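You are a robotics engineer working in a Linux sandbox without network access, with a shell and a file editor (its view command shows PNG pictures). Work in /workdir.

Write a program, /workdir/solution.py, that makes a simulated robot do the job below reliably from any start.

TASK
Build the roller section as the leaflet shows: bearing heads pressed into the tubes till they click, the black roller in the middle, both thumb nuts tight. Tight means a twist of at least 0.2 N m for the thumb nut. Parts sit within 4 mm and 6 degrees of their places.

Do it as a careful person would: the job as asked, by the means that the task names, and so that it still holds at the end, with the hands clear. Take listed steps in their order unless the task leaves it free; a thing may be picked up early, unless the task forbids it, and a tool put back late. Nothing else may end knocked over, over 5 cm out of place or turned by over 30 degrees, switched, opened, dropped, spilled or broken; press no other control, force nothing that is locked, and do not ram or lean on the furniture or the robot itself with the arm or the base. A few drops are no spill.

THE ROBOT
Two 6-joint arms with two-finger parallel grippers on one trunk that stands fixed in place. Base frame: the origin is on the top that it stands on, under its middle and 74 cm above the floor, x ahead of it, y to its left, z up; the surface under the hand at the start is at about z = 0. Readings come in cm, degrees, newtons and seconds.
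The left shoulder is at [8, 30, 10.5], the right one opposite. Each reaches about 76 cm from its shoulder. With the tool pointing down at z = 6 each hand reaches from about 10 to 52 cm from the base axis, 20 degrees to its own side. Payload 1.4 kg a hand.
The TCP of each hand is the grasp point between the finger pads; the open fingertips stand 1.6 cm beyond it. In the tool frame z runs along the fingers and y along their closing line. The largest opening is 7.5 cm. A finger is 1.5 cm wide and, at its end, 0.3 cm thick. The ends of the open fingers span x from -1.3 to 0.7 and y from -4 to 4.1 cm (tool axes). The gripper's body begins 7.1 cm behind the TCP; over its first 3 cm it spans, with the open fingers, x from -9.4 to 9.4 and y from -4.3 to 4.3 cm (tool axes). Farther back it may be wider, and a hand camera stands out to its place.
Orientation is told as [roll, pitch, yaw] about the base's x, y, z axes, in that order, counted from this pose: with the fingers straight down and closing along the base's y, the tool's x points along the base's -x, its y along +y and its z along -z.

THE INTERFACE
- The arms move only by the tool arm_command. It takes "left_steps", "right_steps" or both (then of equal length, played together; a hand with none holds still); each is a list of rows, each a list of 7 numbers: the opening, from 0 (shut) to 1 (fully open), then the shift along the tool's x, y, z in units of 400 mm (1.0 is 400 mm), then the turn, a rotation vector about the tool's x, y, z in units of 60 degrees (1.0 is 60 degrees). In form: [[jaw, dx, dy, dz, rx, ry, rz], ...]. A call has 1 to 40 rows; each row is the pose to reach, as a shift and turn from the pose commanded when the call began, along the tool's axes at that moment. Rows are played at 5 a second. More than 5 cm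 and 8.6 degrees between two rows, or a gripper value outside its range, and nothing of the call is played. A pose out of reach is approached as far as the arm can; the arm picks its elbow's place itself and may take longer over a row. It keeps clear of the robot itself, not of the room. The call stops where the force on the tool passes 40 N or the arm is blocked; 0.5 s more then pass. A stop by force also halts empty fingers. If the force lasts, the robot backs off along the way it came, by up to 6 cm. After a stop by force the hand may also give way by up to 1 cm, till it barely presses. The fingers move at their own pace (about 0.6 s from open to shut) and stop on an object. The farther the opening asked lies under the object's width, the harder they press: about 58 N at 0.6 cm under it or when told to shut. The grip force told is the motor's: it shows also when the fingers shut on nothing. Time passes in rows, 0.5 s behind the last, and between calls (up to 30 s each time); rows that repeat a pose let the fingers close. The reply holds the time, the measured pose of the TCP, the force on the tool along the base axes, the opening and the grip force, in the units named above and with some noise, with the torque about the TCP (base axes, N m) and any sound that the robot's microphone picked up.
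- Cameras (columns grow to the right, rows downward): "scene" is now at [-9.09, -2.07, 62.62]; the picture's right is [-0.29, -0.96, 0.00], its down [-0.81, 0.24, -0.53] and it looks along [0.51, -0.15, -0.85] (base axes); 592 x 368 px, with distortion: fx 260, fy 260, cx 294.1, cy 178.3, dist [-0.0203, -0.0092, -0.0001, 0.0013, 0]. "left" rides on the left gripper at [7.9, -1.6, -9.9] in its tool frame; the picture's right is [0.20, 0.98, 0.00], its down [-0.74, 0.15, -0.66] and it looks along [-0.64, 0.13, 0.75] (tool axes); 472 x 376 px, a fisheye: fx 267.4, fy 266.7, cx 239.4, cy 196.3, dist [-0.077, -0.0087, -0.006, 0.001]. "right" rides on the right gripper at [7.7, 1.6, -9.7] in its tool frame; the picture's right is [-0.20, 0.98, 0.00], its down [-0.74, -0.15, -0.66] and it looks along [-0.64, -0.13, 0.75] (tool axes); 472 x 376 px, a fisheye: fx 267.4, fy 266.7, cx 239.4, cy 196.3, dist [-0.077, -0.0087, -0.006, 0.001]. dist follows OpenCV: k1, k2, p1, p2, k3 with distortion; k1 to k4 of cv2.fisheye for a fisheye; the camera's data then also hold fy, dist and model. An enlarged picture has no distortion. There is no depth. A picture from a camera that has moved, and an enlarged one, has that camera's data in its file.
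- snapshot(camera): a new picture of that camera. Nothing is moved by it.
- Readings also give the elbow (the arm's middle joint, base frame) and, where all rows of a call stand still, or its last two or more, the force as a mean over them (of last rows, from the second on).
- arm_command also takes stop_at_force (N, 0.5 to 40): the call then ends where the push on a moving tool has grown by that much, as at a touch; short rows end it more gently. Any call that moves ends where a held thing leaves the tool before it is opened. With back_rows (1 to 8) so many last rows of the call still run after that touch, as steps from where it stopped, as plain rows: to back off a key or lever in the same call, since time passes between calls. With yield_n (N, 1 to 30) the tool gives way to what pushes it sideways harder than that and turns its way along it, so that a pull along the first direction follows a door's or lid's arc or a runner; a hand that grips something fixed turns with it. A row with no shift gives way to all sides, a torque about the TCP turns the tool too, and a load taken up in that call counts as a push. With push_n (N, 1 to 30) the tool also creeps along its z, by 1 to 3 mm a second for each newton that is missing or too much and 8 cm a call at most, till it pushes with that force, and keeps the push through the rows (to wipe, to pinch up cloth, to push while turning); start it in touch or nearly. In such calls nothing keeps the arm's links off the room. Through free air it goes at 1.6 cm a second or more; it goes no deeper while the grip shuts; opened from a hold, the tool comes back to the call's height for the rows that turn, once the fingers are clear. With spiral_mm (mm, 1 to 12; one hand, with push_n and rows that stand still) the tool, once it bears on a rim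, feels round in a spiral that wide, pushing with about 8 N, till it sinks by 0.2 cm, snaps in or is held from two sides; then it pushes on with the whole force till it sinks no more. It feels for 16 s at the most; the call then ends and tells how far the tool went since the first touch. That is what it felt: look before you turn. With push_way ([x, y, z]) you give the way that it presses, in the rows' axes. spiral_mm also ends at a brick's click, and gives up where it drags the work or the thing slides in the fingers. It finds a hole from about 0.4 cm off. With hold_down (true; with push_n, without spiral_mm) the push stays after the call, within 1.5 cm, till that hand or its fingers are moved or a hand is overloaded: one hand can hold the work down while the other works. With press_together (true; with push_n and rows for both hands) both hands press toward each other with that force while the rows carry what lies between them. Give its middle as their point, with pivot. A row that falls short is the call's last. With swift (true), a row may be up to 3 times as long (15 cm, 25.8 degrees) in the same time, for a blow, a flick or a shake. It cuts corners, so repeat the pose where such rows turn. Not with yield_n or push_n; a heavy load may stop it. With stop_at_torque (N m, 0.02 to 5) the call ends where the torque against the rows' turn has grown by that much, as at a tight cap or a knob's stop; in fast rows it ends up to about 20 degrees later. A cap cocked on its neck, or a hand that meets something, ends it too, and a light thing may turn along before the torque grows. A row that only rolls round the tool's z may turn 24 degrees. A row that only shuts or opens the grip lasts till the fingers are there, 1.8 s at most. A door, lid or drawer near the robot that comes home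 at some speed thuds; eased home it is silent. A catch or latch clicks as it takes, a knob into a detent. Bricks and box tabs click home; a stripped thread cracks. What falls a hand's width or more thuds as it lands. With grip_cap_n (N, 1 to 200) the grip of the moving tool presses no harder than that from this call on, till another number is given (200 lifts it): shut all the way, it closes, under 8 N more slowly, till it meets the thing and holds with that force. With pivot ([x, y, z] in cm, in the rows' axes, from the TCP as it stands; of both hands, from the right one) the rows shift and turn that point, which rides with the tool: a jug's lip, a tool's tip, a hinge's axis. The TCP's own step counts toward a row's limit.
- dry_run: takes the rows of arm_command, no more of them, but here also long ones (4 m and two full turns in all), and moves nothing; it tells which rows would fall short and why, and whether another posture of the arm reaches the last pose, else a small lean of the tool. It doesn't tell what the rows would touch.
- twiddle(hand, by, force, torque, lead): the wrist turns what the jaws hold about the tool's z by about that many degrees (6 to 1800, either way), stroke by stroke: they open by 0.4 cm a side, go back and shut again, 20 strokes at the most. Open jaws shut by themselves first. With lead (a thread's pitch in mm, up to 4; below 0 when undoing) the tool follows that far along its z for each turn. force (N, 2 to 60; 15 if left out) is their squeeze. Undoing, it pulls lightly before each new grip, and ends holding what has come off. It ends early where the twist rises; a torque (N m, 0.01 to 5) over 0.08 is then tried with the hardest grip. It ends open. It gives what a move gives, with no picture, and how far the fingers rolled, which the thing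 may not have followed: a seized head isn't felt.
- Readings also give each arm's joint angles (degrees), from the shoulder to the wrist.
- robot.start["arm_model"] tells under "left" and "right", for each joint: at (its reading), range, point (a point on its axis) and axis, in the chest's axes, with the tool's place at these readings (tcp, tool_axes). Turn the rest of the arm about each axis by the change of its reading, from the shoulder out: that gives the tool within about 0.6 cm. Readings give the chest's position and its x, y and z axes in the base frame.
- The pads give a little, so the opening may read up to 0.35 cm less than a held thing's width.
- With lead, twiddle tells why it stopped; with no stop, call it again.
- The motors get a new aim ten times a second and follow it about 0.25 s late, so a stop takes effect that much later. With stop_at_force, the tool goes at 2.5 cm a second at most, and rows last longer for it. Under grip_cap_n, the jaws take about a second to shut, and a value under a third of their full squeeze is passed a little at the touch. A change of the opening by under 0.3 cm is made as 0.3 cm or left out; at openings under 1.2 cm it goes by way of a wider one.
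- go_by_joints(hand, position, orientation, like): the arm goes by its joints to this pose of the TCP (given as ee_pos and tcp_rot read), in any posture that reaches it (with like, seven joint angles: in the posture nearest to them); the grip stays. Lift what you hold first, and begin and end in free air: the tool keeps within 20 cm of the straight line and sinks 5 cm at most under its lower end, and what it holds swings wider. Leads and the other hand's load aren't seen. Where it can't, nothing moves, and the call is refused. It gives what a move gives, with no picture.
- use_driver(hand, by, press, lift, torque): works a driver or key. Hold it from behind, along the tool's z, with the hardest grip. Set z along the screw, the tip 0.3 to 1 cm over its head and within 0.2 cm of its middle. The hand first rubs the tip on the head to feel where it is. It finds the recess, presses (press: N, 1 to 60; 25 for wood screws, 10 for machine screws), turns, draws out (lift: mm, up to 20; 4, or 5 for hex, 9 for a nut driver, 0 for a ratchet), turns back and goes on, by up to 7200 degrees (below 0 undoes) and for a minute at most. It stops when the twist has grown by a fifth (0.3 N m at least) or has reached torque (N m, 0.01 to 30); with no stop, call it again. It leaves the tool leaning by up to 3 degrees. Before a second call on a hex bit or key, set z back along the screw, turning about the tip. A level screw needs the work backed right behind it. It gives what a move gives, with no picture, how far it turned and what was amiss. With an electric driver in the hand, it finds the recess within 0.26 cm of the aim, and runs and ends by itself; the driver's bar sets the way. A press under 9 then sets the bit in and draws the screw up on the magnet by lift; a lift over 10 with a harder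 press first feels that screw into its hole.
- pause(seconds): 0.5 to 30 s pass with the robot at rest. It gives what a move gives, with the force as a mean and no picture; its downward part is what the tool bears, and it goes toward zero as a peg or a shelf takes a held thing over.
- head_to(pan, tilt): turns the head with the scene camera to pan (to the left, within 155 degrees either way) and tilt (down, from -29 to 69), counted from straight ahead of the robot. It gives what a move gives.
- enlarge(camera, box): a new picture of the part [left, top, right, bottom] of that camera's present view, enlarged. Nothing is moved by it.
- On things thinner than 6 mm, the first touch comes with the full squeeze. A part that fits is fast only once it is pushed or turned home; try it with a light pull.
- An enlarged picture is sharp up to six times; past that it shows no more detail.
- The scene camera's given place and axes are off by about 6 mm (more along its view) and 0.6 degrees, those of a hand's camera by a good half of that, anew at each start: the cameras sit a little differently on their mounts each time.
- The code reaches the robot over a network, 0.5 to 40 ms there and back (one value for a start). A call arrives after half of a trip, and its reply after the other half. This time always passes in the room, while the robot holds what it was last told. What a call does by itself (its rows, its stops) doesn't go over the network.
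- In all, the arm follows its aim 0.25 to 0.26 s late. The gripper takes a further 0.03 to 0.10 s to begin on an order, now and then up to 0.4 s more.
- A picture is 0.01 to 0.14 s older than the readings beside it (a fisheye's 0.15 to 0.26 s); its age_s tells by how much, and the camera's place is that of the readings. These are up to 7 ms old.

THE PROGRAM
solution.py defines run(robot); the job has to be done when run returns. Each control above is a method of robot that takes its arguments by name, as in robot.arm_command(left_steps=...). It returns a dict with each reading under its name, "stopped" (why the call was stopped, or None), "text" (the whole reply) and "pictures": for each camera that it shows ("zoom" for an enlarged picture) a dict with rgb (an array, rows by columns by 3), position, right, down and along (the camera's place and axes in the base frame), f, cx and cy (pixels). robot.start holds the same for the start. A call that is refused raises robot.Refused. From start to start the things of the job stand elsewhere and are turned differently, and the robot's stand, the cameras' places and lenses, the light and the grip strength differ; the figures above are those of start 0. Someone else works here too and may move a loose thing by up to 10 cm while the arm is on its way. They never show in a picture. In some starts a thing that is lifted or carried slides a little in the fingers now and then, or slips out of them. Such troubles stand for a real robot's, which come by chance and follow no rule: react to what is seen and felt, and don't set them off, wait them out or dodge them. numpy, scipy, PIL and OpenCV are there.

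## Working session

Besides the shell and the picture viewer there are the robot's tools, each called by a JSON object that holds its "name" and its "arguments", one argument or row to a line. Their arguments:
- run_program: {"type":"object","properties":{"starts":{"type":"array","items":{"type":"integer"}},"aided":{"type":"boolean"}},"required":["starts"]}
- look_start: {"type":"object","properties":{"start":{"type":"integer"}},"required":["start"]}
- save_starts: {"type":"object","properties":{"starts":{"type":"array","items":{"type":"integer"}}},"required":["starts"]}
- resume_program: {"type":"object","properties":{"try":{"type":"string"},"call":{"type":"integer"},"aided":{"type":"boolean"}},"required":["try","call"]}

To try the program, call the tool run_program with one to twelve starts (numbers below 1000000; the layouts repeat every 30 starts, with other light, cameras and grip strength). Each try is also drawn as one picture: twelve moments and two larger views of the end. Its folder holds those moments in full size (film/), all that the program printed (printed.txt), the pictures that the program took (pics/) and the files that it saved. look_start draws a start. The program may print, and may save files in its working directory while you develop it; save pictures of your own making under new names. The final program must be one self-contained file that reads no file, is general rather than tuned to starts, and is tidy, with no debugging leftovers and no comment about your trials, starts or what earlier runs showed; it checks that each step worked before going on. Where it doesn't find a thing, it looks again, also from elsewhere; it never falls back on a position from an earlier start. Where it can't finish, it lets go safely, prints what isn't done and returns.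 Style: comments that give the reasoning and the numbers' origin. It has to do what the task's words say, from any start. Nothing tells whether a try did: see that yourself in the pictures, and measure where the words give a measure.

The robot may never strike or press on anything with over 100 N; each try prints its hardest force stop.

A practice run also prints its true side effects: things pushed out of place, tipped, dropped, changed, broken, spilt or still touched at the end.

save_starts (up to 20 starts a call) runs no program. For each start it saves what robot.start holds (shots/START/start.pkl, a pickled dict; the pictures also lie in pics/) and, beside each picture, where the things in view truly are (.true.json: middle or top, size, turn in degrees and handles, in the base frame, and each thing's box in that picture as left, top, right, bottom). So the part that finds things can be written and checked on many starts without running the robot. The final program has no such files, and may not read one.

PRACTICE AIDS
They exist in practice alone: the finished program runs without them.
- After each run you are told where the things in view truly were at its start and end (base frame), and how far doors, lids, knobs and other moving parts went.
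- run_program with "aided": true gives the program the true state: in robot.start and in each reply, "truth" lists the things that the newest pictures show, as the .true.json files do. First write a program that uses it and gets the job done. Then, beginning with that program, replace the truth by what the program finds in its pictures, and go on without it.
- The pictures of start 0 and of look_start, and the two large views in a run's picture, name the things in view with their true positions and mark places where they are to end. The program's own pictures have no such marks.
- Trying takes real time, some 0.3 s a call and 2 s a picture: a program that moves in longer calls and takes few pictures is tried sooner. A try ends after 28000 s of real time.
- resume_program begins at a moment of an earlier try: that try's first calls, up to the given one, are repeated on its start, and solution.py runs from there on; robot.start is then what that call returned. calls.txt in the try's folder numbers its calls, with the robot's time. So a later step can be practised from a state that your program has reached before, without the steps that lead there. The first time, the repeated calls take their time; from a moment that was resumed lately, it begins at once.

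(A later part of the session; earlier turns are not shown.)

```bash
cd /workdir; ls; ls tmp/*.png | head -40; ls runs | head -20
```

```text
__pycache__
dev
mk.sh
pics
runs
shots
solution.py
src
start0
tmp
tmp/m.png
tmp/m1.png
tmp/m2.png
tmp/ma.png
tmp/mb.png
002_start1
003_start0
004_start0
005_start0
006_start0
007_start0
007_start11
007_start5
008_start0
009_start0
009_start5
010_start0
011_start0
012_start0
012_start13
013_start0
013_start14
013_start17
013_start18
013_start2
```

View /workdir/runs/035_start66/film.png

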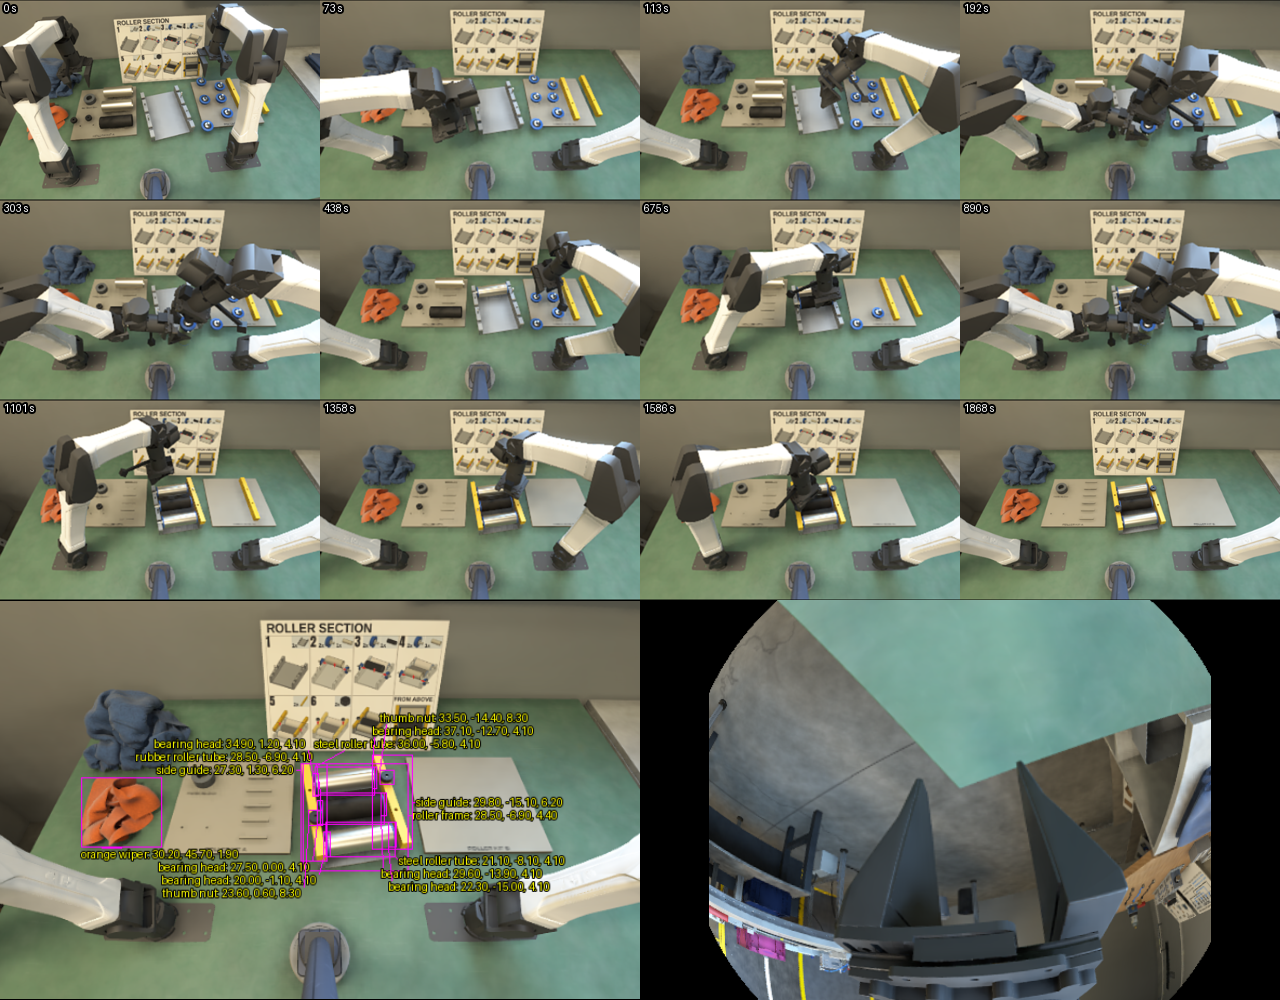

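```bash
cd /workdir; ls; ls src tmp | head -100; wc -l src/*.py; cat mk.sh; cat dev/x0.py
```

```text
__pycache__
dev
mk.sh
pics
runs
shots
solution.py
src
start0
tmp
src:
p0_head.py
p1_geo.py
p2_shapes.py
p3_vision.py
p4_kin.py
p5_find.py
p5b_kinds.py
p6_arm.py
p7_cell.py
p8_hands.py
p9_job.py

tmp:
a.txt
a1.py
a2.py
a3.py
a4.py
a5.py
a6.py
a7.py
b.txt
b1.py
b2.py
b3.py
b4.py
b5.py
b6.py
b7.py
b8.py
c1.py
cal0.py
d1.py
d2.py
d3.py
d4.py
d5.py
d6.py
d7.py
d8.py
d9.py
e1.py
e2.py
e3.py
e4.py
e5.py
e_a.py
e_b.py
e_c.py
e_d.py
e_e.py
e_f.py
ed1.py
ed2.py
ed3.py
f1.py
f2.py
f3.py
fa.txt
fake.py
fake_r.py
fb.txt
fits.py
fk1.txt
fk2.txt
fv.pkl
g1.py
g2.py
g3.py
g4.py
h1.py
h2.py
h3.py
i1.py
i2.py
i3.py
i4.py
i5.py
i6.py
i7.py
i8.py
inv0.pkl
inv13.pkl
inv14.pkl
inv17.pkl
inv18.pkl
inv2.pkl
inv8.pkl
j1.py
k1.py
k2.py
k3.py
k4.py
k5.py
k6.py
k7.py
k8.py
k9.py
l1.py
    23 src/p0_head.py
    82 src/p1_geo.py
   208 src/p2_shapes.py
   240 src/p3_vision.py
   108 src/p4_kin.py
   153 src/p5_find.py
    64 src/p5b_kinds.py
   374 src/p6_arm.py
   337 src/p7_cell.py
   361 src/p8_hands.py
   399 src/p9_job.py
  2349 total
#!/bin/bash
# mk.sh main.py [checkpoint.pkl] : development build
cd /workdir; cat src/p[0-9]*.py "$1" > solution.py
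if [ -n "$2" ]; then python -c "
import base64,zlib,sys; print('RESUME=',base64.b64encode(zlib.compress(open('$2','rb').read())))" >> solution.py; fi
cat dev/dbg.py >> solution.py; python -m py_compile solution.py; wc -l solution.py
```

```bash
cd /workdir; cat src/p9*.py
```

```text
# ---------------------------------------------------------------- the job

ROLLER_HEIGHT = NOTCH_FLOOR + AXLE_RADIUS
GUIDE_TOP = WALL_TOP + 2 * GUIDE_HALF[0]
NUT_DROP = .6       # a nut slips this far over its stud's tip before the thread takes
# The leaflet's steps: each part with its seat in the frame. The roller farthest from the robot comes first.
STEPS = ([(name, shapes[2], pose((x * NOTCH_PITCH, 0, ROLLER_HEIGHT), 90 * DEG * X)) for name, shapes, x in (
             ('the first steel roller', STEEL, 1), ('the black roller', BLACK, 0), ('the second steel roller', STEEL, -1))]
         + [(f'the {name} guide', GUIDE, pose(side * STUD * Y + (GUIDE_TOP - GUIDE_HALF[0]) * Z, 90 * DEG * Y))
            for name, side in (('first', 1), ('second', -1))]
         + [(f'the {name} thumb nut', NUT, pose(side * STUD + GUIDE_TOP * Z)) for name, side in (('first', 1), ('second', -1))])
PRESSING_HAND = Shape([rod(2.6, (0, 6)), rod(4, (6, 12)), rod(7, (12, 30))], pitch=9)    # room kept over a tube
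STUD_ROOM = Shape([rod(.9, (WALL_TOP, STUD_TOP + .3), at=side * STUD[:2]) for side in (1, -1)], pitch=9)
# Between the walls a roller's flanges have 0.55 cm of play to each side, but its hubs, of radius 1.2, only 0.1.
FLANGES_CLEAR, HUBS_CLEAR = (WALL_TOP + radius + .3 - ROLLER_HEIGHT for radius in (TUBE_RADIUS + .1, 1.2))
# So one hub is dipped in well short of its wall and brought up against it; then the other one fits.
# Each stage is a shift along the axle, a height over the seat, and a tilt.
TILT_IN = np.array([(.45, HUBS_CLEAR, 0), (.45, 1.5, 4.5 * DEG), (-.5, 1.5, 4.5 * DEG), (-.5, .9, 0)])
FINGERTIPS = Grasps([spin(Y, (180 - lean) * DEG) @ pose(-1.6 * Z) for lean in range(-30, 31, 10)], [0] * 7, [0] * 7)
# Where a part does not go in at once, places round the first aim are tried, as far apart as a bevel catches.
AROUND = pose(np.vstack([np.zeros((2, 3)), .2 * circle(4), .35 * circle(6)]))
# A nut has to meet the tip within about 0.12 cm (x is along the line of sight); its second touch is beside the hole.
NUT_SEARCH = np.vstack([0 * X, .45 * Y, np.outer((0, .14, -.14, .28, -.28), X), .18 * circle(4), .3 * circle(6)])
TIGHT = .4          # N m; twice what is asked, since friction blurs the twist that is felt by about 0.1
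STROKE_STEP, STROKE_OPENING = 4 * DEG, 4.6


def heads_in(tube):
    return (STEEL if tube.shape in STEEL else BLACK).index(tube.shape)


def off_upright(weight):
    return lambda arm, q, tools: weight * angle(tools[:, :3, 2], -Z)


class Job(Hands):

    def __init__(self, robot):
        super().__init__(robot)
        self.done = 0

    # Putting a part into its seat, which is a pose in the frame of another thing, the base.

    def see_seat(self, arm, base, seat, points):
        """Where a hand's camera has a seat. One picture shows it and the held part, so the arm's errors drop out."""
        around = carry(base.T @ seat, points[:, None] + 2.6 * circle(8)).reshape(-1, 3)
        fixed = base is self.frame
        view = self.close_up(arm, np.vstack([arm.held.skin(), around]) if arm.held else around, 6 if fixed else .8)
        if arm.held:
            self.check_grip(arm, view)
        # The frame's place is known well; a wide search could take a held guide's edges for those of a wall.
        sight = self.sight(view, base, spread(.1, .2), .62) if fixed else self.sight(view, base, spread(.4, 1))
        if not (sight.clear or fixed and sight.edges > .35):    # the frame's pale inner edges hardly show in flat light
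            raise arm.failure(f'the {base.name} is not where it should be')
        return (sight.T if fixed else nearest_turn(sight.T, base.T)) @ seat

    def line_up(self, arm, base, seat, points, height):
        """Bring some points of the held part to a height over their places; returns the seat's pose."""
        for _ in range(3):
            T = self.see_seat(arm, base, seat, points)
            T = T if arm.held.shape is GUIDE else nearest_turn(T, arm.held.T)
            tool = shifted(T, height * Z) @ inverse(arm.grip)
            far = norm(gap(tool, arm.tool())[:3]) > .6
            if far:
                arm.slide(shifted(tool, .2 * Z), .1)
            arm.settle(tool, carry(arm.grip, points))
            if not far:
                break
        return T

    def descents(self, arm, base, seats, points, above, below):
        """Lower the held part toward one seat after the other, and tell each time how high its points stay."""
        for seat in seats:
            T = self.line_up(arm, base, seat, points, above)
            yield self.press_on(arm, shifted(T, below * Z), T, points)
            arm.slide(shifted(T, (above + .4) * Z) @ inverse(arm.grip), .1)

    def press_on(self, arm, way, seat, points):
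        """Lower the held part slowly through poses, and see how high some points of it stay over their seat."""
        arm.slide(way @ inverse(arm.grip), .06)
        if way[..., 2, 3].min() < seat[2, 3]:       # the joints' friction alone could hold it up by 0.4 cm
            arm.push(-4 * Z)
        self.check_grip(arm)
        note('  descent', arm.held.name, (carry(arm.held.T, points) - carry(seat, points)).ravel(), self.reply[arm.hand + '_contact_force'])
        return (carry(arm.held.T, points) - carry(seat, points))[:, 2]

    def insert(self, arm, seats, points, above, below):
        """Lower the held part till it is down; on an edge it would stay more than 1 cm higher."""
        if not any(heights.max() < max(below, 0) + .6 for heights in self.descents(arm, self.frame, seats, points, above, below)):
            raise arm.failure(f'the {arm.held.name} does not go into its place')

    # Bearing heads.

    def head_goal(self, mouth, limbs, *in_the_way):
        """The right hand's goal over a tube's mouth, while the left arm's limbs hold the tube."""
        def drawback(arm, q, tools):
            # The wrist is soft, so the push should pass close by its joints; 3 N m bend it by 17 degrees.
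            load = norm(arm.true.torques(q, Z, 30 * Z)[:, 3:])
            # The rim's width in the picture tells its distance, so the left hand may hide neither side of it.
            eyes, rim = (tools @ arm.true.mount)[:, :3, 3] + PLUG * Z, carry(mouth, (TUBE_RADIUS + .5) * circle(12))
            leeway = np.minimum(*(limb.leeway(eyes, rim) for limb in limbs[:2]))
            return load + 2 * np.maximum(load - 3, 0) ** 2 + 8 * np.maximum(.7 - leeway, 0) ** 2

        return Goal(mouth @ KINDS[HEAD].turns, [self.right], PLUG + .9, drawback, [*limbs, *in_the_way])

    def plan_press(self, tube):
        """Where the left hand is to stand a tube, open end up, so that the right one can press a head into it."""
        upright = pose((TUBE_END + AXLE_TOP) * Z) @ FLIPS[1:] if heads_in(tube) else pose(TUBE_END * Z) @ FLIPS
        plans = []
        for spot in self.spots((40, 32), 10):
            mouth = pose(spot + upright[0, :3, 3] + TUBE_END * Z)
            stand = Goal(shifted(upright, spot)[:, None] @ tube.kind.turns, [self.left], 2,
                         in_the_way=[Thing(PRESSING_HAND, mouth)])
            costs, poses = self.rate(self.left, tube, stand)
            best = costs.argmin()
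            if np.isfinite(costs[best]):
                q = self.left.true.backward(poses[best] @ tube.kind.grasps.poses[best])
                press = self.head_goal(mouth, self.left.limbs(q, 2 * TUBE_RADIUS + .2), Thing(tube.shape, poses[best]))
                plans.append((costs[best] + self.rate(self.right, tube, press, KINDS[HEAD].grasps)[0].min(), stand, press))
        if not any(np.isfinite(plan[0]) for plan in plans):
            raise Setback('there is no room to press')
        note('plans', np.array([plan[0] for plan in plans]), [plan[2].poses[0][:2, 3].tolist() for plan in plans])
        return min(plans, key=lambda plan: plan[0] + self.setbacks * RANDOM.random())[1:]

    def press_head(self, tube):
        left, right = self.arms
        self.in_stock(HEAD)
        stand, press = self.plan_press(tube)
        self.fetch(tube, stand, pick=False)
        head = self.handiest(HEAD, press)
        self.fetch(head, press)
        self.fetch(tube, stand)
        self.fetch(head, press)         # it was put aside if the tube needed both hands
        self.lower(left, stand)
        left.busy = True
        left.push(-3 * Z, left.grip[:3, 3])
        end = FLIPS[int(tube.T[2, 2] < 0)] @ pose(TUBE_END * Z)
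        self.hover(right, self.head_goal(tube.T @ end, self.body(left)))
        # The plug's tapered end goes in freely; its last 0.4 cm need the push.
        if not any(height < .7 and self.click_home(right)
                   for height, in self.descents(right, tube, end @ AROUND[:6], -PLUG * Z[None], PLUG + .3, .2)):
            raise right.failure('the bearing head does not click home')
        self.things.remove(head)
        tube.T = tube.T @ end @ pose(-TUBE_END * Z)
        tube.shape = (STEEL if tube.shape in STEEL else BLACK)[heads_in(tube) + 1]
        left.grip = inverse(left.tool()) @ tube.T
        self.let_go(right, tube)
        left.busy = False
        right.park()
        left.draw_off(2 * Z, .15)
        self.check_grip(left)
        checkpoint(self, 'pressed')

    def click_home(self, arm):
        """Push harder by steps till the click is heard, at about 22 N; the robot stops by itself at 40 N."""
        clicks = self.heard.count('snap')
        for force in (10, 18, 24, 29, 33, 37):
            stop = arm.push(-force * Z, arm.grip[:3, 3])
            note('  push', force, arm.held.T[:3, 3], self.reply[arm.hand + '_contact_force'], self.heard.count('snap') - clicks)
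            if self.heard.count('snap') > clicks or stop:
                break
        return self.heard.count('snap') > clicks

    # Each of the next three leaves a part in its seat, still held, and returns the arm.

    def lay_roller(self, shape, seat):
        roller = max(self.in_stock(*(STEEL if shape in STEEL else BLACK)[::-1]),
                     key=lambda tube: (heads_in(tube), bool(self.holder(tube)), -tube.T[0, 3]))
        while heads_in(roller) < 2:
            self.press_head(roller)
        goal = Goal((self.frame.T @ seat @ FLIPS)[:, None] @ roller.kind.turns, self.arms, FLANGES_CLEAR, off_upright(2),
                    [Thing(STUD_ROOM, self.frame.T)])
        arm = self.fetch(roller, goal)
        seat, ends = inverse(self.frame.T) @ self.hover(arm, goal), np.outer((-WALL_IN, WALL_IN), Z)
        self.line_up(arm, self.frame, seat, ends, FLANGES_CLEAR)
        for side, aim in zip((1, -1) * 3, AROUND @ seat):
            T = self.line_up(arm, self.frame, aim, ends, HUBS_CLEAR)
            axle = side * T[:3, 2]
            way = nudged(T, TILT_IN @ np.array([np.r_[axle, 0 * Z], np.r_[Z, 0 * Z], np.r_[0 * Z, np.cross(axle, Z)]]))
            # A hub on a wall stays 2.1 cm up. That is not pressed on: wedged aslant, the roller would lever a head out.
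            if self.press_on(arm, way, T, ends).max() < 1.45 and self.press_on(arm, shifted(T, -.3 * Z), T, ends).max() < .6:
                return arm
            arm.slide(shifted(T, (HUBS_CLEAR + .4) * Z) @ inverse(arm.grip), .1)
        raise arm.failure(f'the {roller.name} does not go into its place')

    def clear_wall(self, outward):
        """Push the rollers off a wall with shut fingertips; a hub that touches it would lie 0.1 cm under the guide."""
        for _, _, seat in STEPS[:3]:
            # The flange is touched midway between its rim and the hub's.
            flange = shifted(self.frame.T @ pose(seat[:3, 3] + 1.8 * Z), (TUBE_END + FLANGE) * outward)
            goal = Goal(shifted(flange, 1.6 * outward) @ ANY_TURN, self.arms, LIFT, off_upright(3))
            arm, costs, poses = min(((arm, *self.rate(arm, None, goal, FINGERTIPS)) for arm in self.arms),
                                    key=lambda plan: plan[1].min())
            if np.isinf(costs.min()):
                raise Setback('no hand can reach the end of a roller')
            tool = (poses @ FINGERTIPS.poses)[costs.argmin()]
            note('prod', arm.hand, costs.min(), tool[:3, 3], tool[:3, 2], tool[:3, 1] @ outward)
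            arm.opening = 0
            self.move(arm, shifted(tool, LIFT * Z))
            arm.slide(tool, .2)
            arm.settle(tool, within=.2, tries=3, upright=1)
            arm.slide(shifted(tool, -1.5 * outward), .1)
            arm.push(-4 * outward, 1.6 * Z)       # a roller slides at about 3 N, the loaded frame at about 12
            note('  prodded', gap(arm.tool(), tool)[:3], gap(arm.tool(), tool)[:3] @ outward, self.reply[arm.hand + '_contact_force'])
            arm.slide(shifted(tool, np.outer((0, LIFT), Z)), .2)

    def lay_guide(self, shape, seat):
        stud, outward = STUD * np.sign(seat[1, 3] * STUD[1]), np.sign(seat[1, 3]) * self.frame.T[:3, 1]
        self.in_stock(shape)
        if not any(arm.held for arm in self.arms):      # else it was done before the guide was taken up
            self.clear_wall(outward)

        def off_stud(arm, q, tools):        # held at the stud's hole, that hole is steered best
            return .3 * norm(tools[:, :2, 3] - carry(self.frame.T, stud[None])[0, :2])

        goal = Goal((self.frame.T @ seat @ FLIPS)[:, None] @ KINDS[shape].turns, self.arms, LIFT + .4, off_stud)
        arm = self.fetch(self.handiest(shape, goal), goal)
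        seat = inverse(self.frame.T) @ self.hover(arm, goal)
        hole, pin = carry(inverse(seat), np.array([stud, stud * (-1, 1, 1)]) + WALL_TOP * Z)
        self.insert(arm, AROUND @ seat, np.array([hole, hole, hole, pin]), STUD_TOP - WALL_TOP + .3, PIN_TOP - WALL_TOP + .5)
        # On its stud it can only swing; a degree is 0.13 cm at the pin.
        swings = pose(stud) @ spin(Z, np.array([0, 0, 1.5, -1.5, 3, -3]) * DEG) @ pose(-stud)
        self.insert(arm, swings @ seat, np.array([hole, pin]), PIN_TOP - WALL_TOP + .3, -.3)
        arm.push(4 * (outward - Z))     # the play of its holes takes it farther from the hubs
        return arm

    def lay_nut(self, shape, seat):
        """A picture tells where the stud is across the line of sight; along it, the nut feels for its small drop."""
        tip = self.frame.T @ shifted(seat, (STUD_TOP - GUIDE_TOP) * Z)
        goal = Goal(tip @ KINDS[shape].turns, self.arms, 1.6, off_upright(6))
        arm = self.fetch(self.handiest(shape, goal), goal)
        self.hover(arm, goal)
        nut = arm.held
        view = self.close_up(arm, np.vstack([nut.skin(), carry(tip, STUD_END.skin)]), .8)
        self.check_grip(arm, view)
        facing = spin(Z, np.arctan2(*(tip - view.T)[1::-1, 3]))
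        sight = fit(view, STUD_END, tip, spread((.01, .15, .01), .1, facing), [nut])
        note('stud', sight.edges, sight.count, (sight.T - tip)[:3, 3] @ facing[:3, :3], unit((tip - view.T)[:3, 3]))
        tip = sight.T if sight.edges > .4 else tip
        top = STUD_TOP - .25        # the arm's height is true to about that; a touch on the tip tells it better
        for offset in carry(facing, NUT_SEARCH):
            T = nearest_turn(shifted(tip, offset), nut.T)
            arm.slide(shifted(T, .55 * Z) @ inverse(arm.grip), .1)
            arm.settle(shifted(T, .35 * Z) @ inverse(arm.grip), arm.grip[None, :3, 3], within=.05)
            before = (nut.T - tip)[:3, 3] @ facing[:3, :3]
            self.press_on(arm, shifted(T, -(NUT_DROP + .3) * Z), T, nut.shape.ends)
            note('  touch', nut.T[2, 3], 'before', before, 'after', (nut.T - tip)[:3, 3] @ facing[:3, :3], true_error(nut))
            # Had it slid off beside the stud, it would be 1 cm off.
            if .6 * NUT_DROP < top - nut.T[2, 3] < 2 * NUT_DROP and norm((nut.T - tip)[:2, 3]) < .55:
                return arm
            top = max(top, nut.T[2, 3])
            arm.draw_off((STUD_TOP + .7 - nut.T[2, 3]) * Z, .1)
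        raise arm.failure('the thumb nut does not go over its stud')

    # Tightening.

    def plan_strokes(self, nut, T, arms):
        """The arm and the tool poses of the longest clockwise stroke about a nut's seat.

        The fingers stand beside the wrist's axis, so all joints take part. Far out, the hand has to lean.
        """
        plans = []
        for arm in arms:
            for lean in range(-30, 31, 5):
                # The fingertips stay 0.9 cm over the guide and reach the knurl all along the nut's way.
                hold = pose(1.25 * Z, (180 - lean) * DEG * Y) @ pose(-1.25 * Z)
                tools = T @ spin(-Z, np.arange(0, 4 * np.pi, STROKE_STEP)) @ hold
                q = arm.true.backward(tools)
                good = np.minimum(arm.true.slack(q), arm.true.slack(arm.true.backward(backed(tools, 3)))) > 4 * DEG
                good[1:] &= np.abs(np.diff(q, axis=0)).max(1) < 2 * STROKE_STEP
                good[good] = arm.room(q[good], self.surroundings(nut), STROKE_OPENING) > .3
                run = max(np.split(np.arange(len(good)), np.flatnonzero(~good)), key=len)[1:]
                merit = len(run) * STROKE_STEP - 3 * abs(lean) * DEG - .2 * arm.dislike(q[run]).max(initial=0)
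                plans.append((merit if len(run) > 8 else -np.inf, arm, tools[run]))
        merit, arm, tools = max(plans, key=lambda plan: plan[0])
        if np.isinf(merit):
            raise Setback('no hand can turn the thumb nut')
        note('strokes', arm.hand, len(tools) * STROKE_STEP / DEG, angle(tools[0, :3, 2], -Z) / DEG, T[:3, 3])
        return arm, tools

    def stroke(self, arm, path, drags):
        """Turn the held nut along a path till it is tight; `drags` gathers the twists felt while it runs free.

        The twist is the wrist's spring times its lag. On the guide it grows by only 0.013 N m a degree, so
        steps of 32 degrees, and of 8 once it grows, do not overshoot much.
        """
        at, twist = 0, TIGHT / 2
        while at < len(path) - 1 and twist < TIGHT:
            to = at + (2 if twist > TIGHT / 4 else 8)
            arm.follow(path[at:to + 1], force=-1.5 * Z)     # a light push lets the thread take
            felt = STIFFNESS[5] * (arm.aim[5] - arm.motors[5])
            at, twist = to, felt - np.median(drags)
            note('   twist', at, felt, twist, (arm.tool()[:3, 3] - arm.true.forward(path[min(at, len(path) - 1)])[:3, 3]))
            if twist < TIGHT / 4:
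                drags.append(felt)
        return min(at, len(path) - 1), twist >= TIGHT

    def tighten(self, nut, seat):
        """Screw a nut down, stroke by stroke, till two grips in a row find it tight."""
        arm, tools = self.plan_strokes(nut, self.frame.T @ seat, self.arms)
        self.free(arm)
        arm.opening = STROKE_OPENING
        self.move(arm, backed(tools[len(tools) // 2], 3))
        T = self.see_seat(arm, self.frame, seat, np.zeros((1, 3)))
        tools = self.plan_strokes(nut, T, [arm])[1]
        self.move(arm, backed(tools[0], 3))
        arm.slide(backed(tools[0], .3), .15)
        # The way back is a little higher, since a fast hand sags.
        path, way_back = arm.true.backward(tools), arm.true.backward(backed(tools, .3))
        drags, turned, tight = [STIFFNESS[5] * FRICTION[5] + .05] * 3, 0, 0
        while tight < 2:
            if turned > 2 * np.pi * 13:     # it needs 7 turns at most, at a pitch of 0.1 cm
                raise Setback('the thumb nut does not get tight')
            arm.settle(tools[0], within=.15, tries=2, upright=1)
            arm.jaws(0)
            if abs(arm.width() + PAD_GIVE - 2 * NUT_RADIUS) > .4:
                raise Setback('the fingers missed the thumb nut')
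            at, stopped = self.stroke(arm, path, drags)
            turned, tight = turned + at * STROKE_STEP, tight + 1 if stopped else 0
            note('  stroke', turned / DEG, tight, np.median(drags), true_error(nut, self.frame.T @ seat), true_error(self.frame))
            arm.relax()
            arm.jaws(STROKE_OPENING)
            arm.follow(np.vstack([arm.q(), way_back[at::-1]]), 1.6)
        arm.draw_off(-STAND_OFF * arm.tool()[:3, 2])
        nut.T = T
        if self.locate(self.close_up(arm, nut.skin(), 3), nut, spread(.3, 2)) and nut.T[2, 3] > T[2, 3] + .45:
            raise Setback('the thumb nut has jammed above the guide')

    # The whole.

    def seated(self, shape, seat):
        """The part that sits in a seat, if any; one that rests on an edge is 1.4 cm too high or more."""
        ends = carry(self.frame.T @ seat, shape.ends)
        return next((part for part in self.all_of(shape) if not self.holder(part)
                     and cdist(ends, carry(part.T, shape.ends)).min(1).max() < 1.2), None)

    def next_step(self):
        _, shape, seat = STEPS[self.done]
        part = self.seated(shape, seat)
        if not part:
            arm = {GUIDE: self.lay_guide, NUT: self.lay_nut}.get(shape, self.lay_roller)(shape, seat)
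            part = arm.held
            self.let_go(arm, part)
            if not (self.locate(self.close_up(arm, part.skin(), 2), part, spread(.3, 2)) and self.seated(shape, seat)):
                raise Setback(f'the {part.name} has not stayed in its place')
        if shape is NUT:
            checkpoint(self, 'nut on')
            self.tighten(part, seat)
        self.done += 1
        self.things.remove(part)
        self.frame.shape = Assembly([(FRAME, pose())] + [step[1:] for step in STEPS[:self.done]])
        checkpoint(self, f'done {self.done}')

    def build(self):
        """Each step, and each new try at one, begins with a fresh look at everything."""
        while self.done < len(STEPS) and self.setbacks < 10 and 'pop' not in self.heard:
            try:
                if self.setbacks:
                    self.withdraw()
                self.take_stock()
                for arm in self.arms:
                    if not arm.calibrated:
                        self.calibrate(arm)
                        checkpoint(self, 'calibrated')
                self.next_step()
                self.setbacks, self.left.shunned, self.right.shunned = 0, [], []
            except Setback as setback:
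                print(f'{STEPS[self.done][0]}: {setback}')
                note('SETBACK', setback)
                self.setbacks += 1

    def wind_up(self):
        """Put down what is held, and take the hands away."""
        for attempt in range(4):
            try:
                if attempt or self.setbacks:
                    self.withdraw()
                for arm in self.arms:
                    if arm.held and attempt > 1:        # no good place is in reach: set it down where it is
                        arm.draw_off(-(arm.held.skin()[:, 2].min() - BOARD_TOP / 2) * Z)
                        self.let_go(arm, arm.held)
                    self.free(arm)
                return self.survey()
            except Setback as setback:
                print(f'clearing up: {setback}')
        return None


def run(robot):
    job = Job(robot)
    job.build()
    view = job.wind_up()
    left = ['a bearing head that has popped out again'] * ('pop' in job.heard) + [step[0] for step in STEPS[job.done:]]
    if left:
        print('Not done:', ', '.join(left))
    elif view is None or np.isinf(job.drift(view, job.frame)):
        print('All steps were done, but the last look does not confirm the result.')
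    else:
        print('The roller section is built.')
```

```bash
cd /workdir; mkdir -p tmp/src_035; cp src/*.py tmp/src_035/; cat src/p7*.py
```

```text
# ---------------------------------------------------------------- the work place

FLAT_DOUBT = spread(.8, (.7, .7, 2))
# What a survey looks for, large and telling things first: the ways each may lie, a match's doubt, and the floor.
SOUGHT = {BLOCK: ([pose()], spread((.7, .7, .1), .3), BOARD_TOP),
          **{shape: (KINDS[shape].ways, KINDS[shape].doubt, BOARD_TOP / 2)
             for shape in (*BLACK[::-1], *STEEL[::-1], GUIDE, HEAD, NUT)},
          BOARD: (attitudes((0,), 1, rolls=range(0, 180, 3)), FLAT_DOUBT, 0)}
LOOKOUTS = [(x, y, 0) for x in (38, 20) for y in (25, -35, -5, 45, -55)]


def blocks(*boxes):
    return Thing(Shape([box(*ranges) for ranges in boxes], pitch=9), pose())


class Cell:
    """The robot, its calibration and what it knows of the things before it."""

    def __init__(self, robot):
        self.robot, self.reply = robot, robot.start
        self.left, self.right = self.arms = [Arm(self, hand) for hand in ('left', 'right')]
        self.frame, self.things, self.decoys = None, [], []
        self.missing = [BLOCK, BLACK[0]] + 2 * [STEEL[0], GUIDE, NUT, BOARD] + 6 * [HEAD]
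        self.fixtures = [Thing(Shape([rod(4.5, (0, 60))], pitch=9), pose())]      # the camera's mast
        self.fixtures += [Thing(Shape([box((-4.5, 4.5), (-11, 11), (0, 1 + BERTH))], pitch=9), arm.read.foot)
                          for arm in self.arms]
        # Till the top has been seen, all of it counts as full, and its far side as walled off.
        self.leaflet = blocks(((52, 70), (-60, 60), (0, 30)))
        self.clutter, self.bare = [blocks(((15, 56), (-60, 60), (0, 7)))], np.zeros((0, 4))
        self.scene, self.scene_lens = None, None
        self.moved, self.heard, self.setbacks = False, '', 0

    def call(self, name, **arguments):
        try:
            reply = getattr(self.robot, name)(**arguments)
        except self.robot.Refused as refusal:
            raise Setback(f'{name} was refused: {refusal}') from refusal
        self.heard += reply.get('heard') or ''
        if 'left_ee_pos' in reply:
            self.reply, self.moved = reply, name != 'pause'
            for arm in self.arms:
                arm.sense()
        return reply

    def recover_aims(self):
        """A stop of one arm sets the aims of both anew."""
        reply = self.call('pause', seconds=.6)
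        for arm in self.arms:
            arm.recover_aim(reply)

    def other(self, arm):
        return self.right if arm is self.left else self.left

    def holder(self, thing):
        return next((arm for arm in self.arms if arm.held is thing), None)

    def all_of(self, *shapes):
        return [thing for thing in self.things if thing.shape in shapes]

    def surroundings(self, *but):
        return [thing for thing in self.things + self.fixtures + self.clutter + [self.leaflet] if thing not in but]

    def body(self, arm):
        return arm.limbs(arm.q(), arm.width())

    def obstacles(self, arm, *but):
        return self.surroundings(arm.held, *but) + self.body(self.other(arm))

    def balls(self):
        return np.vstack([arm.balls() for arm in self.arms])

    def hazard(self, thing, places):
        """How bad it would be to lose a thing at some places: high up, near the top's edges, or over the frame."""
        aside = norm(places[..., :2] - np.clip(places[..., :2], *(TOP_AREA + [[12], [-12]])))
        over_frame = (np.abs(carry(inverse(self.frame.T), places)[..., :2]) < (FRAME_END, WALL_IN)).all(-1)
        return (np.maximum(places[..., 2] - 10, 0) + aside) / 3 + over_frame * (20 if thing.shape is NUT else 2)

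    def travel(self, arm, q, margin=2.):
        """Go to a posture; the other arm, unless it is at work, first makes way if it is near."""
        other = self.other(arm)
        if not other.busy and arm.room(q[None], self.body(other), far=12, top=False)[0] < 10:
            other.park()
        arm.travel(q, margin)

    # Pictures.

    def look(self, arm, box=None):
        """A view by the hand's camera, enlarged if a box is given."""
        if self.moved:
            self.call('pause', seconds=.5)      # a picture is up to 0.26 s old, and the arm 0.25 s late
        if box is None:
            picture = self.call('snapshot', camera=arm.hand)['pictures'][arm.hand]
        else:
            picture = self.call('enlarge', camera=arm.hand, box=[int(c) for c in box])['pictures']['zoom']
        return View(picture, arm.camera(), self.balls())

    def close_up(self, arm, points, margin=1.3):
        """A view of some points by the hand's camera, enlarged as far as they allow."""
        local = carry(inverse(arm.camera()), points)
        pixels = arm.lens.pixels(local)
        pixels = pixels[arm.lens.covers(pixels)]
        if not len(pixels):
            return self.look(arm)
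        half = (pixels.max(0) - pixels.min(0)) / 2 + margin * arm.lens.focal / norm(local).mean()
        half = np.maximum(half, max(half.max() * .6, 35))
        corners = np.clip((pixels.max(0) + pixels.min(0)) / 2 + np.outer((-1, 1), half), 0, arm.lens.size)
        return self.look(arm, None if half.max() > 150 else corners.ravel())

    def survey(self):
        """The top, four times enlarged, with both arms out of the way; if a part is lost, also right before the robot."""
        if self.scene is None:
            self.call('head_to', pan=0, tilt=55)
            picture = self.call('snapshot', camera='scene')['pictures']['scene']
            self.scene, self.scene_lens = camera_pose(picture), Lens(picture)
        for arm in sorted(self.arms, key=lambda arm: -arm.tool()[2, 3]):
            arm.park()
        corners = np.array([(x, y, z) for x in (14, 52) for y in (-60, 48) for z in (0, 6)])
        pixels = self.scene_lens.pixels(carry(inverse(self.scene), corners))
        left, top = (pixels.min(0) + pixels.max(0)) / 2 - (2 * 142, 88)
        rows = 3 if self.frame and any(shape in KINDS for shape in self.missing) else 2
        tiles = [self.call('enlarge', camera='scene', box=[u, v, u + 146, v + 92])['pictures']['zoom']
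                 for u in range(int(np.clip(left, 0, 20)), 450, 142)
                 for v in np.minimum(int(top) + 88 * np.arange(rows), self.scene_lens.size[1] - 92).tolist()]
        return View(stitched(tiles), self.scene, self.balls())

    def vantages(self, arm, points, distances, slant, share=1.):
        """Postures in which the hand's camera shows a share of some points, at most `slant` off the vertical."""
        low, high = (arm.true.limits + (8 * DEG, -8 * DEG)).T
        q = RANDOM.uniform(np.maximum(low, np.array([-90, -20, -60, -70, -60, -110]) * DEG),
                           np.minimum(high, np.array([90, 70, 70, 110, 60, 110]) * DEG), (100000, 6))
        eyes = arm.true.forward(q) @ arm.true.mount
        toward = eyes[:, :3, 3] - points.mean(0)
        keep = (norm(toward) > distances[0]) & (norm(toward) < distances[1]) & (angle(toward, Z) < slant)
        local = carry(inverse(eyes[keep]), points)
        pixels = arm.lens.pixels(local)
        # The hand fills the picture's lower part.
        q = q[keep][(arm.lens.covers(pixels) & (local[..., 2] > 5) & (pixels[..., 1] < 225)).mean(1) >= share][:400]
        return q[arm.room(q, self.surroundings(arm.held), far=5) > 4]

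    # Keeping track of things.

    def sight(self, view, thing, cov, enough=.9):
        """A thing's pose in a view. Unless enough edges match near its known pose, a wider range is tried too."""
        def merit(match):       # the farther off, the likelier a chance match
            return match.score - .15 * min(norm(gap(match.T, thing.T)[:3]), 1.5)

        others = [other for other in self.things if other is not thing]
        sight = fit(view, thing.shape, thing.T, cov, others)
        for wider in (1, 9, 9):
            if sight.edges < enough:
                sight = max(sight, fit(view, thing.shape, thing.T, wider * cov, others), key=merit)
        note('  sight', thing.name, sight.edges, sight.colour, sight.count,
             gap(sight.T, thing.T)[:3], angle(sight.T[:3, 2], thing.T[:3, 2]) / DEG, true_error(thing, sight.T))
        return sight

    def drift(self, view, thing):
        """How far across the line of sight a survey has a thing from its known pose; infinite if it is not there.

        The frame and the boards stand on the top, which tells their distance; so their poses are corrected.
        """
        flat = thing is self.frame or thing.shape is BOARD
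        sight = self.sight(view, thing, spread(.3, 1 if thing.shape.size > 10 else 4))
        if sight.edges < .55 if flat else sight.score < SURE - .1:      # the long edges alone make up half
            return np.inf
        ends = np.array([thing.shape.low, thing.shape.high]) if flat else thing.shape.ends
        drift = norm(view.project(sight.T, ends) - view.project(thing.T, ends)).max() / view.scale(thing.T)
        if flat and drift > .2:
            thing.T = laid_flat(sight.T, view.T[:3, 3])
        return drift

    def lose(self, thing):
        self.things.remove(thing)
        self.missing.append(thing.shape)

    def take_stock(self):
        """See in a survey whether all is where it is thought to be, and look for what is not."""
        view, first = self.survey(), self.frame is None
        if first or np.isinf(self.drift(view, self.frame)):
            self.find_frame(view)
        if first:
            leaning = [spin(Z, yaw * DEG) @ spin(Y, LEAFLET_LEAN * DEG) for yaw in range(-15, 16, 2)]
            for foot in find(view, LEAFLET_FOOT, leaning, 1, self.things, spread((1, 1, .15), (.3, .5, 2)), 0):
                self.leaflet = Thing(LEAFLET, foot.T) if foot.score > SURE - .2 else self.leaflet
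        for thing in list(self.things):
            in_view = not self.holder(thing) and view.shows(thing.T, thing.shape.skin, []).mean() > .7
            if thing is not self.frame and in_view and self.drift(view, thing) > (9 if thing.shape is BOARD else .8):
                self.lose(thing)
        found = self.find_missing(view, SOUGHT)
        if first:
            level(view, [self.frame] + self.all_of(BOARD), self.things + [self.leaflet])
            self.scene = view.T
        for thing in [self.frame] + self.all_of(BOARD):
            thing.T = laid_flat(thing.T, view.T[:3, 3])
        for thing in found:
            if thing.kind:
                set_down(thing, view.T[:3, 3], self.all_of(BOARD))
            if thing.shape in STEEL + BLACK:
                self.note_cradle(thing)
        if not any(arm.held for arm in self.arms):      # a loaded hand hides some of the top
            self.map_top(view)

    def note_cradle(self, tube):
        """A tube that lies level on a board has not rolled off, so it lies in a cradle."""
        for board in self.all_of(BOARD):
            T = inverse(board.T) @ tube.T
            if (abs(T[2, 2]) < .1 and (np.abs(T[:3, 3] - (BOARD_TOP + TUBE_RADIUS) * Z) < (*BOARD.high[:2], .5)).all()
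                    and all(norm(T[:3, 3] - cradle[:3, 3]) > 4 for cradle in board.cradles)):
                board.cradles.append(T)

    def find_frame(self, view):
        """Its x axis is to point away from the left arm; once it holds parts, they tell its ends apart."""
        shape = self.frame.shape if self.frame else FRAME
        found = find(view, shape, attitudes((0,), 1, rolls=range(0, 180 if shape is FRAME else 360, 3)), 1, [], FLAT_DOUBT, FEET)
        if not found or found[0].score < SURE - .2:
            raise Setback('the frame is not in sight')
        if shape is FRAME and found[0].T[:3, 0] @ (1, -.3, 0) < 0:
            found[0].T = found[0].T @ spin(Z, np.pi)
        self.things = found + [thing for thing in self.things if thing is not self.frame]
        self.frame = found[0]
        note('frame', self.frame.score, self.frame.T[:3, 3], self.frame.T[:3, 0])

    def find_missing(self, view, shapes, least=SURE):
        """Search a view for the missing things of some shapes; returns those found."""
        found = []
        for shape in shapes:
            if shape in self.missing:
                ways, doubt, floor = SOUGHT[shape]
                decoys = [decoy for decoy in self.decoys if decoy.shape is shape]
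                known = self.things + decoys + [self.leaflet] * (self.leaflet.shape is LEAFLET)
                for thing in find(view, shape, ways, self.missing.count(shape), known, doubt, floor):
                    note('found', thing.name, thing.score, thing.middle(), true_error(thing) if thing.kind else '')
                    if thing.score > least:
                        self.missing.remove(shape)
                        self.things.append(thing)
                        found.append(thing)
        return found

    def look_around(self, shape, places):
        """Search for a missing part from above, with a hand's camera, at one place after the other."""
        for place in np.array(places, float):
            arm = min(self.arms, key=lambda arm: norm(place - arm.true.foot[:3, 3]) + 25 * bool(arm.held))
            patch = place + 9 * circle(8)
            postures = self.vantages(arm, patch, (24, 34), 40 * DEG)
            if len(postures):
                self.travel(arm, postures[norm(postures - arm.q()).argmin()])
                view, found = self.close_up(arm, patch, 4), None
                for thing in self.find_missing(view, [shape]):
                    set_down(thing, view.T[:3, 3], self.all_of(BOARD))
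                    found = thing
                if found:
                    return found
        return None

    def map_top(self, view):
        """Note where the top is bare, and fill what is neither bare nor known with balls, as low heaps."""
        points = np.dstack([GRID, 0 * GRID[..., 0]])[::2, ::2]
        pixels = view.project(pose(), points)
        bare = view.sample(view.colours['top'], pixels) & view.lens.covers(pixels) & (points[..., 0] > 8)
        heaped = ~bare & (points[..., 0] > 12)      # the arms' feet reach that far
        heaped[heaped] = view.shows(pose(), points[heaped], self.things + [self.leaflet], near=True)
        room, height = (2 * GRID_STEP * cv2.distanceTransform(np.uint8(mask), cv2.DIST_L2, 5)
                        for mask in (cv2.medianBlur(np.uint8(bare), 3), heaped))
        self.bare = np.dstack([points, room])[::4, ::4].reshape(-1, 4)
        heaps = np.dstack([points, np.minimum(height - .5, 6)])[::3, ::3].reshape(-1, 4)
        kept = np.zeros((1, 4))
        for ball in heaps[np.argsort(-heaps[:, 3])][:np.sum(heaps[:, 3] > 1)]:
            if (norm(kept[:, :3] - ball[:3]) - .7 * kept[:, 3]).min() > 0:
                kept = np.vstack([kept, ball])
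        self.clutter = [Cloud(kept[side]) for side in (kept[:, 1] > 0, kept[:, 1] <= 0) if side.any()]

    # Calibration.

    def calibrate(self, arm, count=8):
        """Find an arm's errors from pictures that its camera takes of the frame, whose pose is known."""
        frame, records, doubt = self.frame, [], np.diag(ARM_DOUBT ** 2)

        def misplaced(errors, motors, way, seen):
            arm.set_errors(errors)
            q = motors + arm.bend(motors + errors[:6], way)
            return gap(arm.true.forward(q) @ arm.true.mount @ seen, frame.T)

        def residuals(errors):
            weights, *rest = map(np.array, zip(*records))
            return np.r_[errors / ARM_DOUBT, np.einsum('nij,nj->ni', weights, misplaced(errors, *rest)).ravel()]

        arm.set_errors(0 * ARM_DOUBT)
        for q in self.viewpoints(arm, count):
            arm.travel(q, 3.5)
            view, errors, motors = self.look(arm), arm.errors, arm.motors
            effect = slopes(lambda e: misplaced(e, motors, arm.way, inverse(view.T) @ frame.T), errors)
            cov = 1.5 * effect @ doubt @ effect.T + spread(.15, .3)
            others = [thing for thing in self.things if thing is not frame]
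            sight = max((fit(view, FRAME, frame.T, cov, others) for _ in range(3)), key=lambda sight: sight.score)
            sight = fit(view, FRAME, sight.T, spread(1, 3), others, search=False)
            note('cal', arm.hand, sight.edges, sight.count, gap(sight.T, frame.T))
            if sight.edges > .55:
                # Beyond the fit, the joints' play leaves about 0.04 cm and 0.1 degrees unexplained.
                weight = np.linalg.inv(np.linalg.cholesky(sight.cov + spread(.04, .1)))
                records.append((weight, motors, arm.way, inverse(view.T) @ sight.T))
                solved = least_squares(residuals, errors, loss='soft_l1', x_scale=ARM_DOUBT, max_nfev=12)
                errors, doubt = solved.x, np.linalg.inv(solved.jac.T @ solved.jac)
            arm.set_errors(errors)
        note('errors', arm.hand, errors / np.r_[[DEG] * 6, [1] * 3, [DEG] * 3, [1] * 3, [DEG] * 3], solved.fun[len(errors):].std())
        if len(records) < count - 2 or solved.fun[len(errors):].std() > 2:
            raise Setback(f'the {arm.hand} camera\'s pictures of the frame do not agree')
        if self.drift(self.survey(), frame) > .25:
            raise Setback('the frame was moved while it was looked at')
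        arm.calibrated = True

    def viewpoints(self, arm, count):
        """Postures with the frame in clear view that together tell most about the arm's errors."""
        corners = np.array([(x, y, WALL_TOP) for x in (-FRAME_END, -4, 4, FRAME_END) for y in (-WALL_OUT, WALL_OUT)])
        q = self.vantages(arm, carry(self.frame.T, corners), (18, 36), 58 * DEG, .75)
        if len(q) < count:
            raise Setback(f'the {arm.hand} camera cannot be brought to look at the frame')
        seen = inverse(arm.true.forward(q) @ arm.true.mount) @ self.frame.T

        def misplaced(errors):
            arm.set_errors(errors)
            return gap(arm.true.forward(q + arm.bend(q, 0)) @ arm.true.mount @ seen, self.frame.T)

        errors = arm.errors
        effects = slopes(misplaced, errors) * ARM_DOUBT / np.r_[[.06] * 3, [.15 * DEG] * 3][:, None]
        arm.set_errors(errors)
        known, chosen = np.eye(len(errors)), []
        for _ in range(count):
            gains = np.linalg.slogdet(known + np.swapaxes(effects, 1, 2) @ effects)[1]
            gains[chosen] = 0
            chosen.append(gains.argmax())
            known += effects[chosen[-1]].T @ effects[chosen[-1]]
        tour = [arm.q()]
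        while chosen:
            chosen.sort(key=lambda i: -np.abs(q[i] - tour[-1]).max())
            tour.append(q[chosen.pop()])
        return tour[1:]
```

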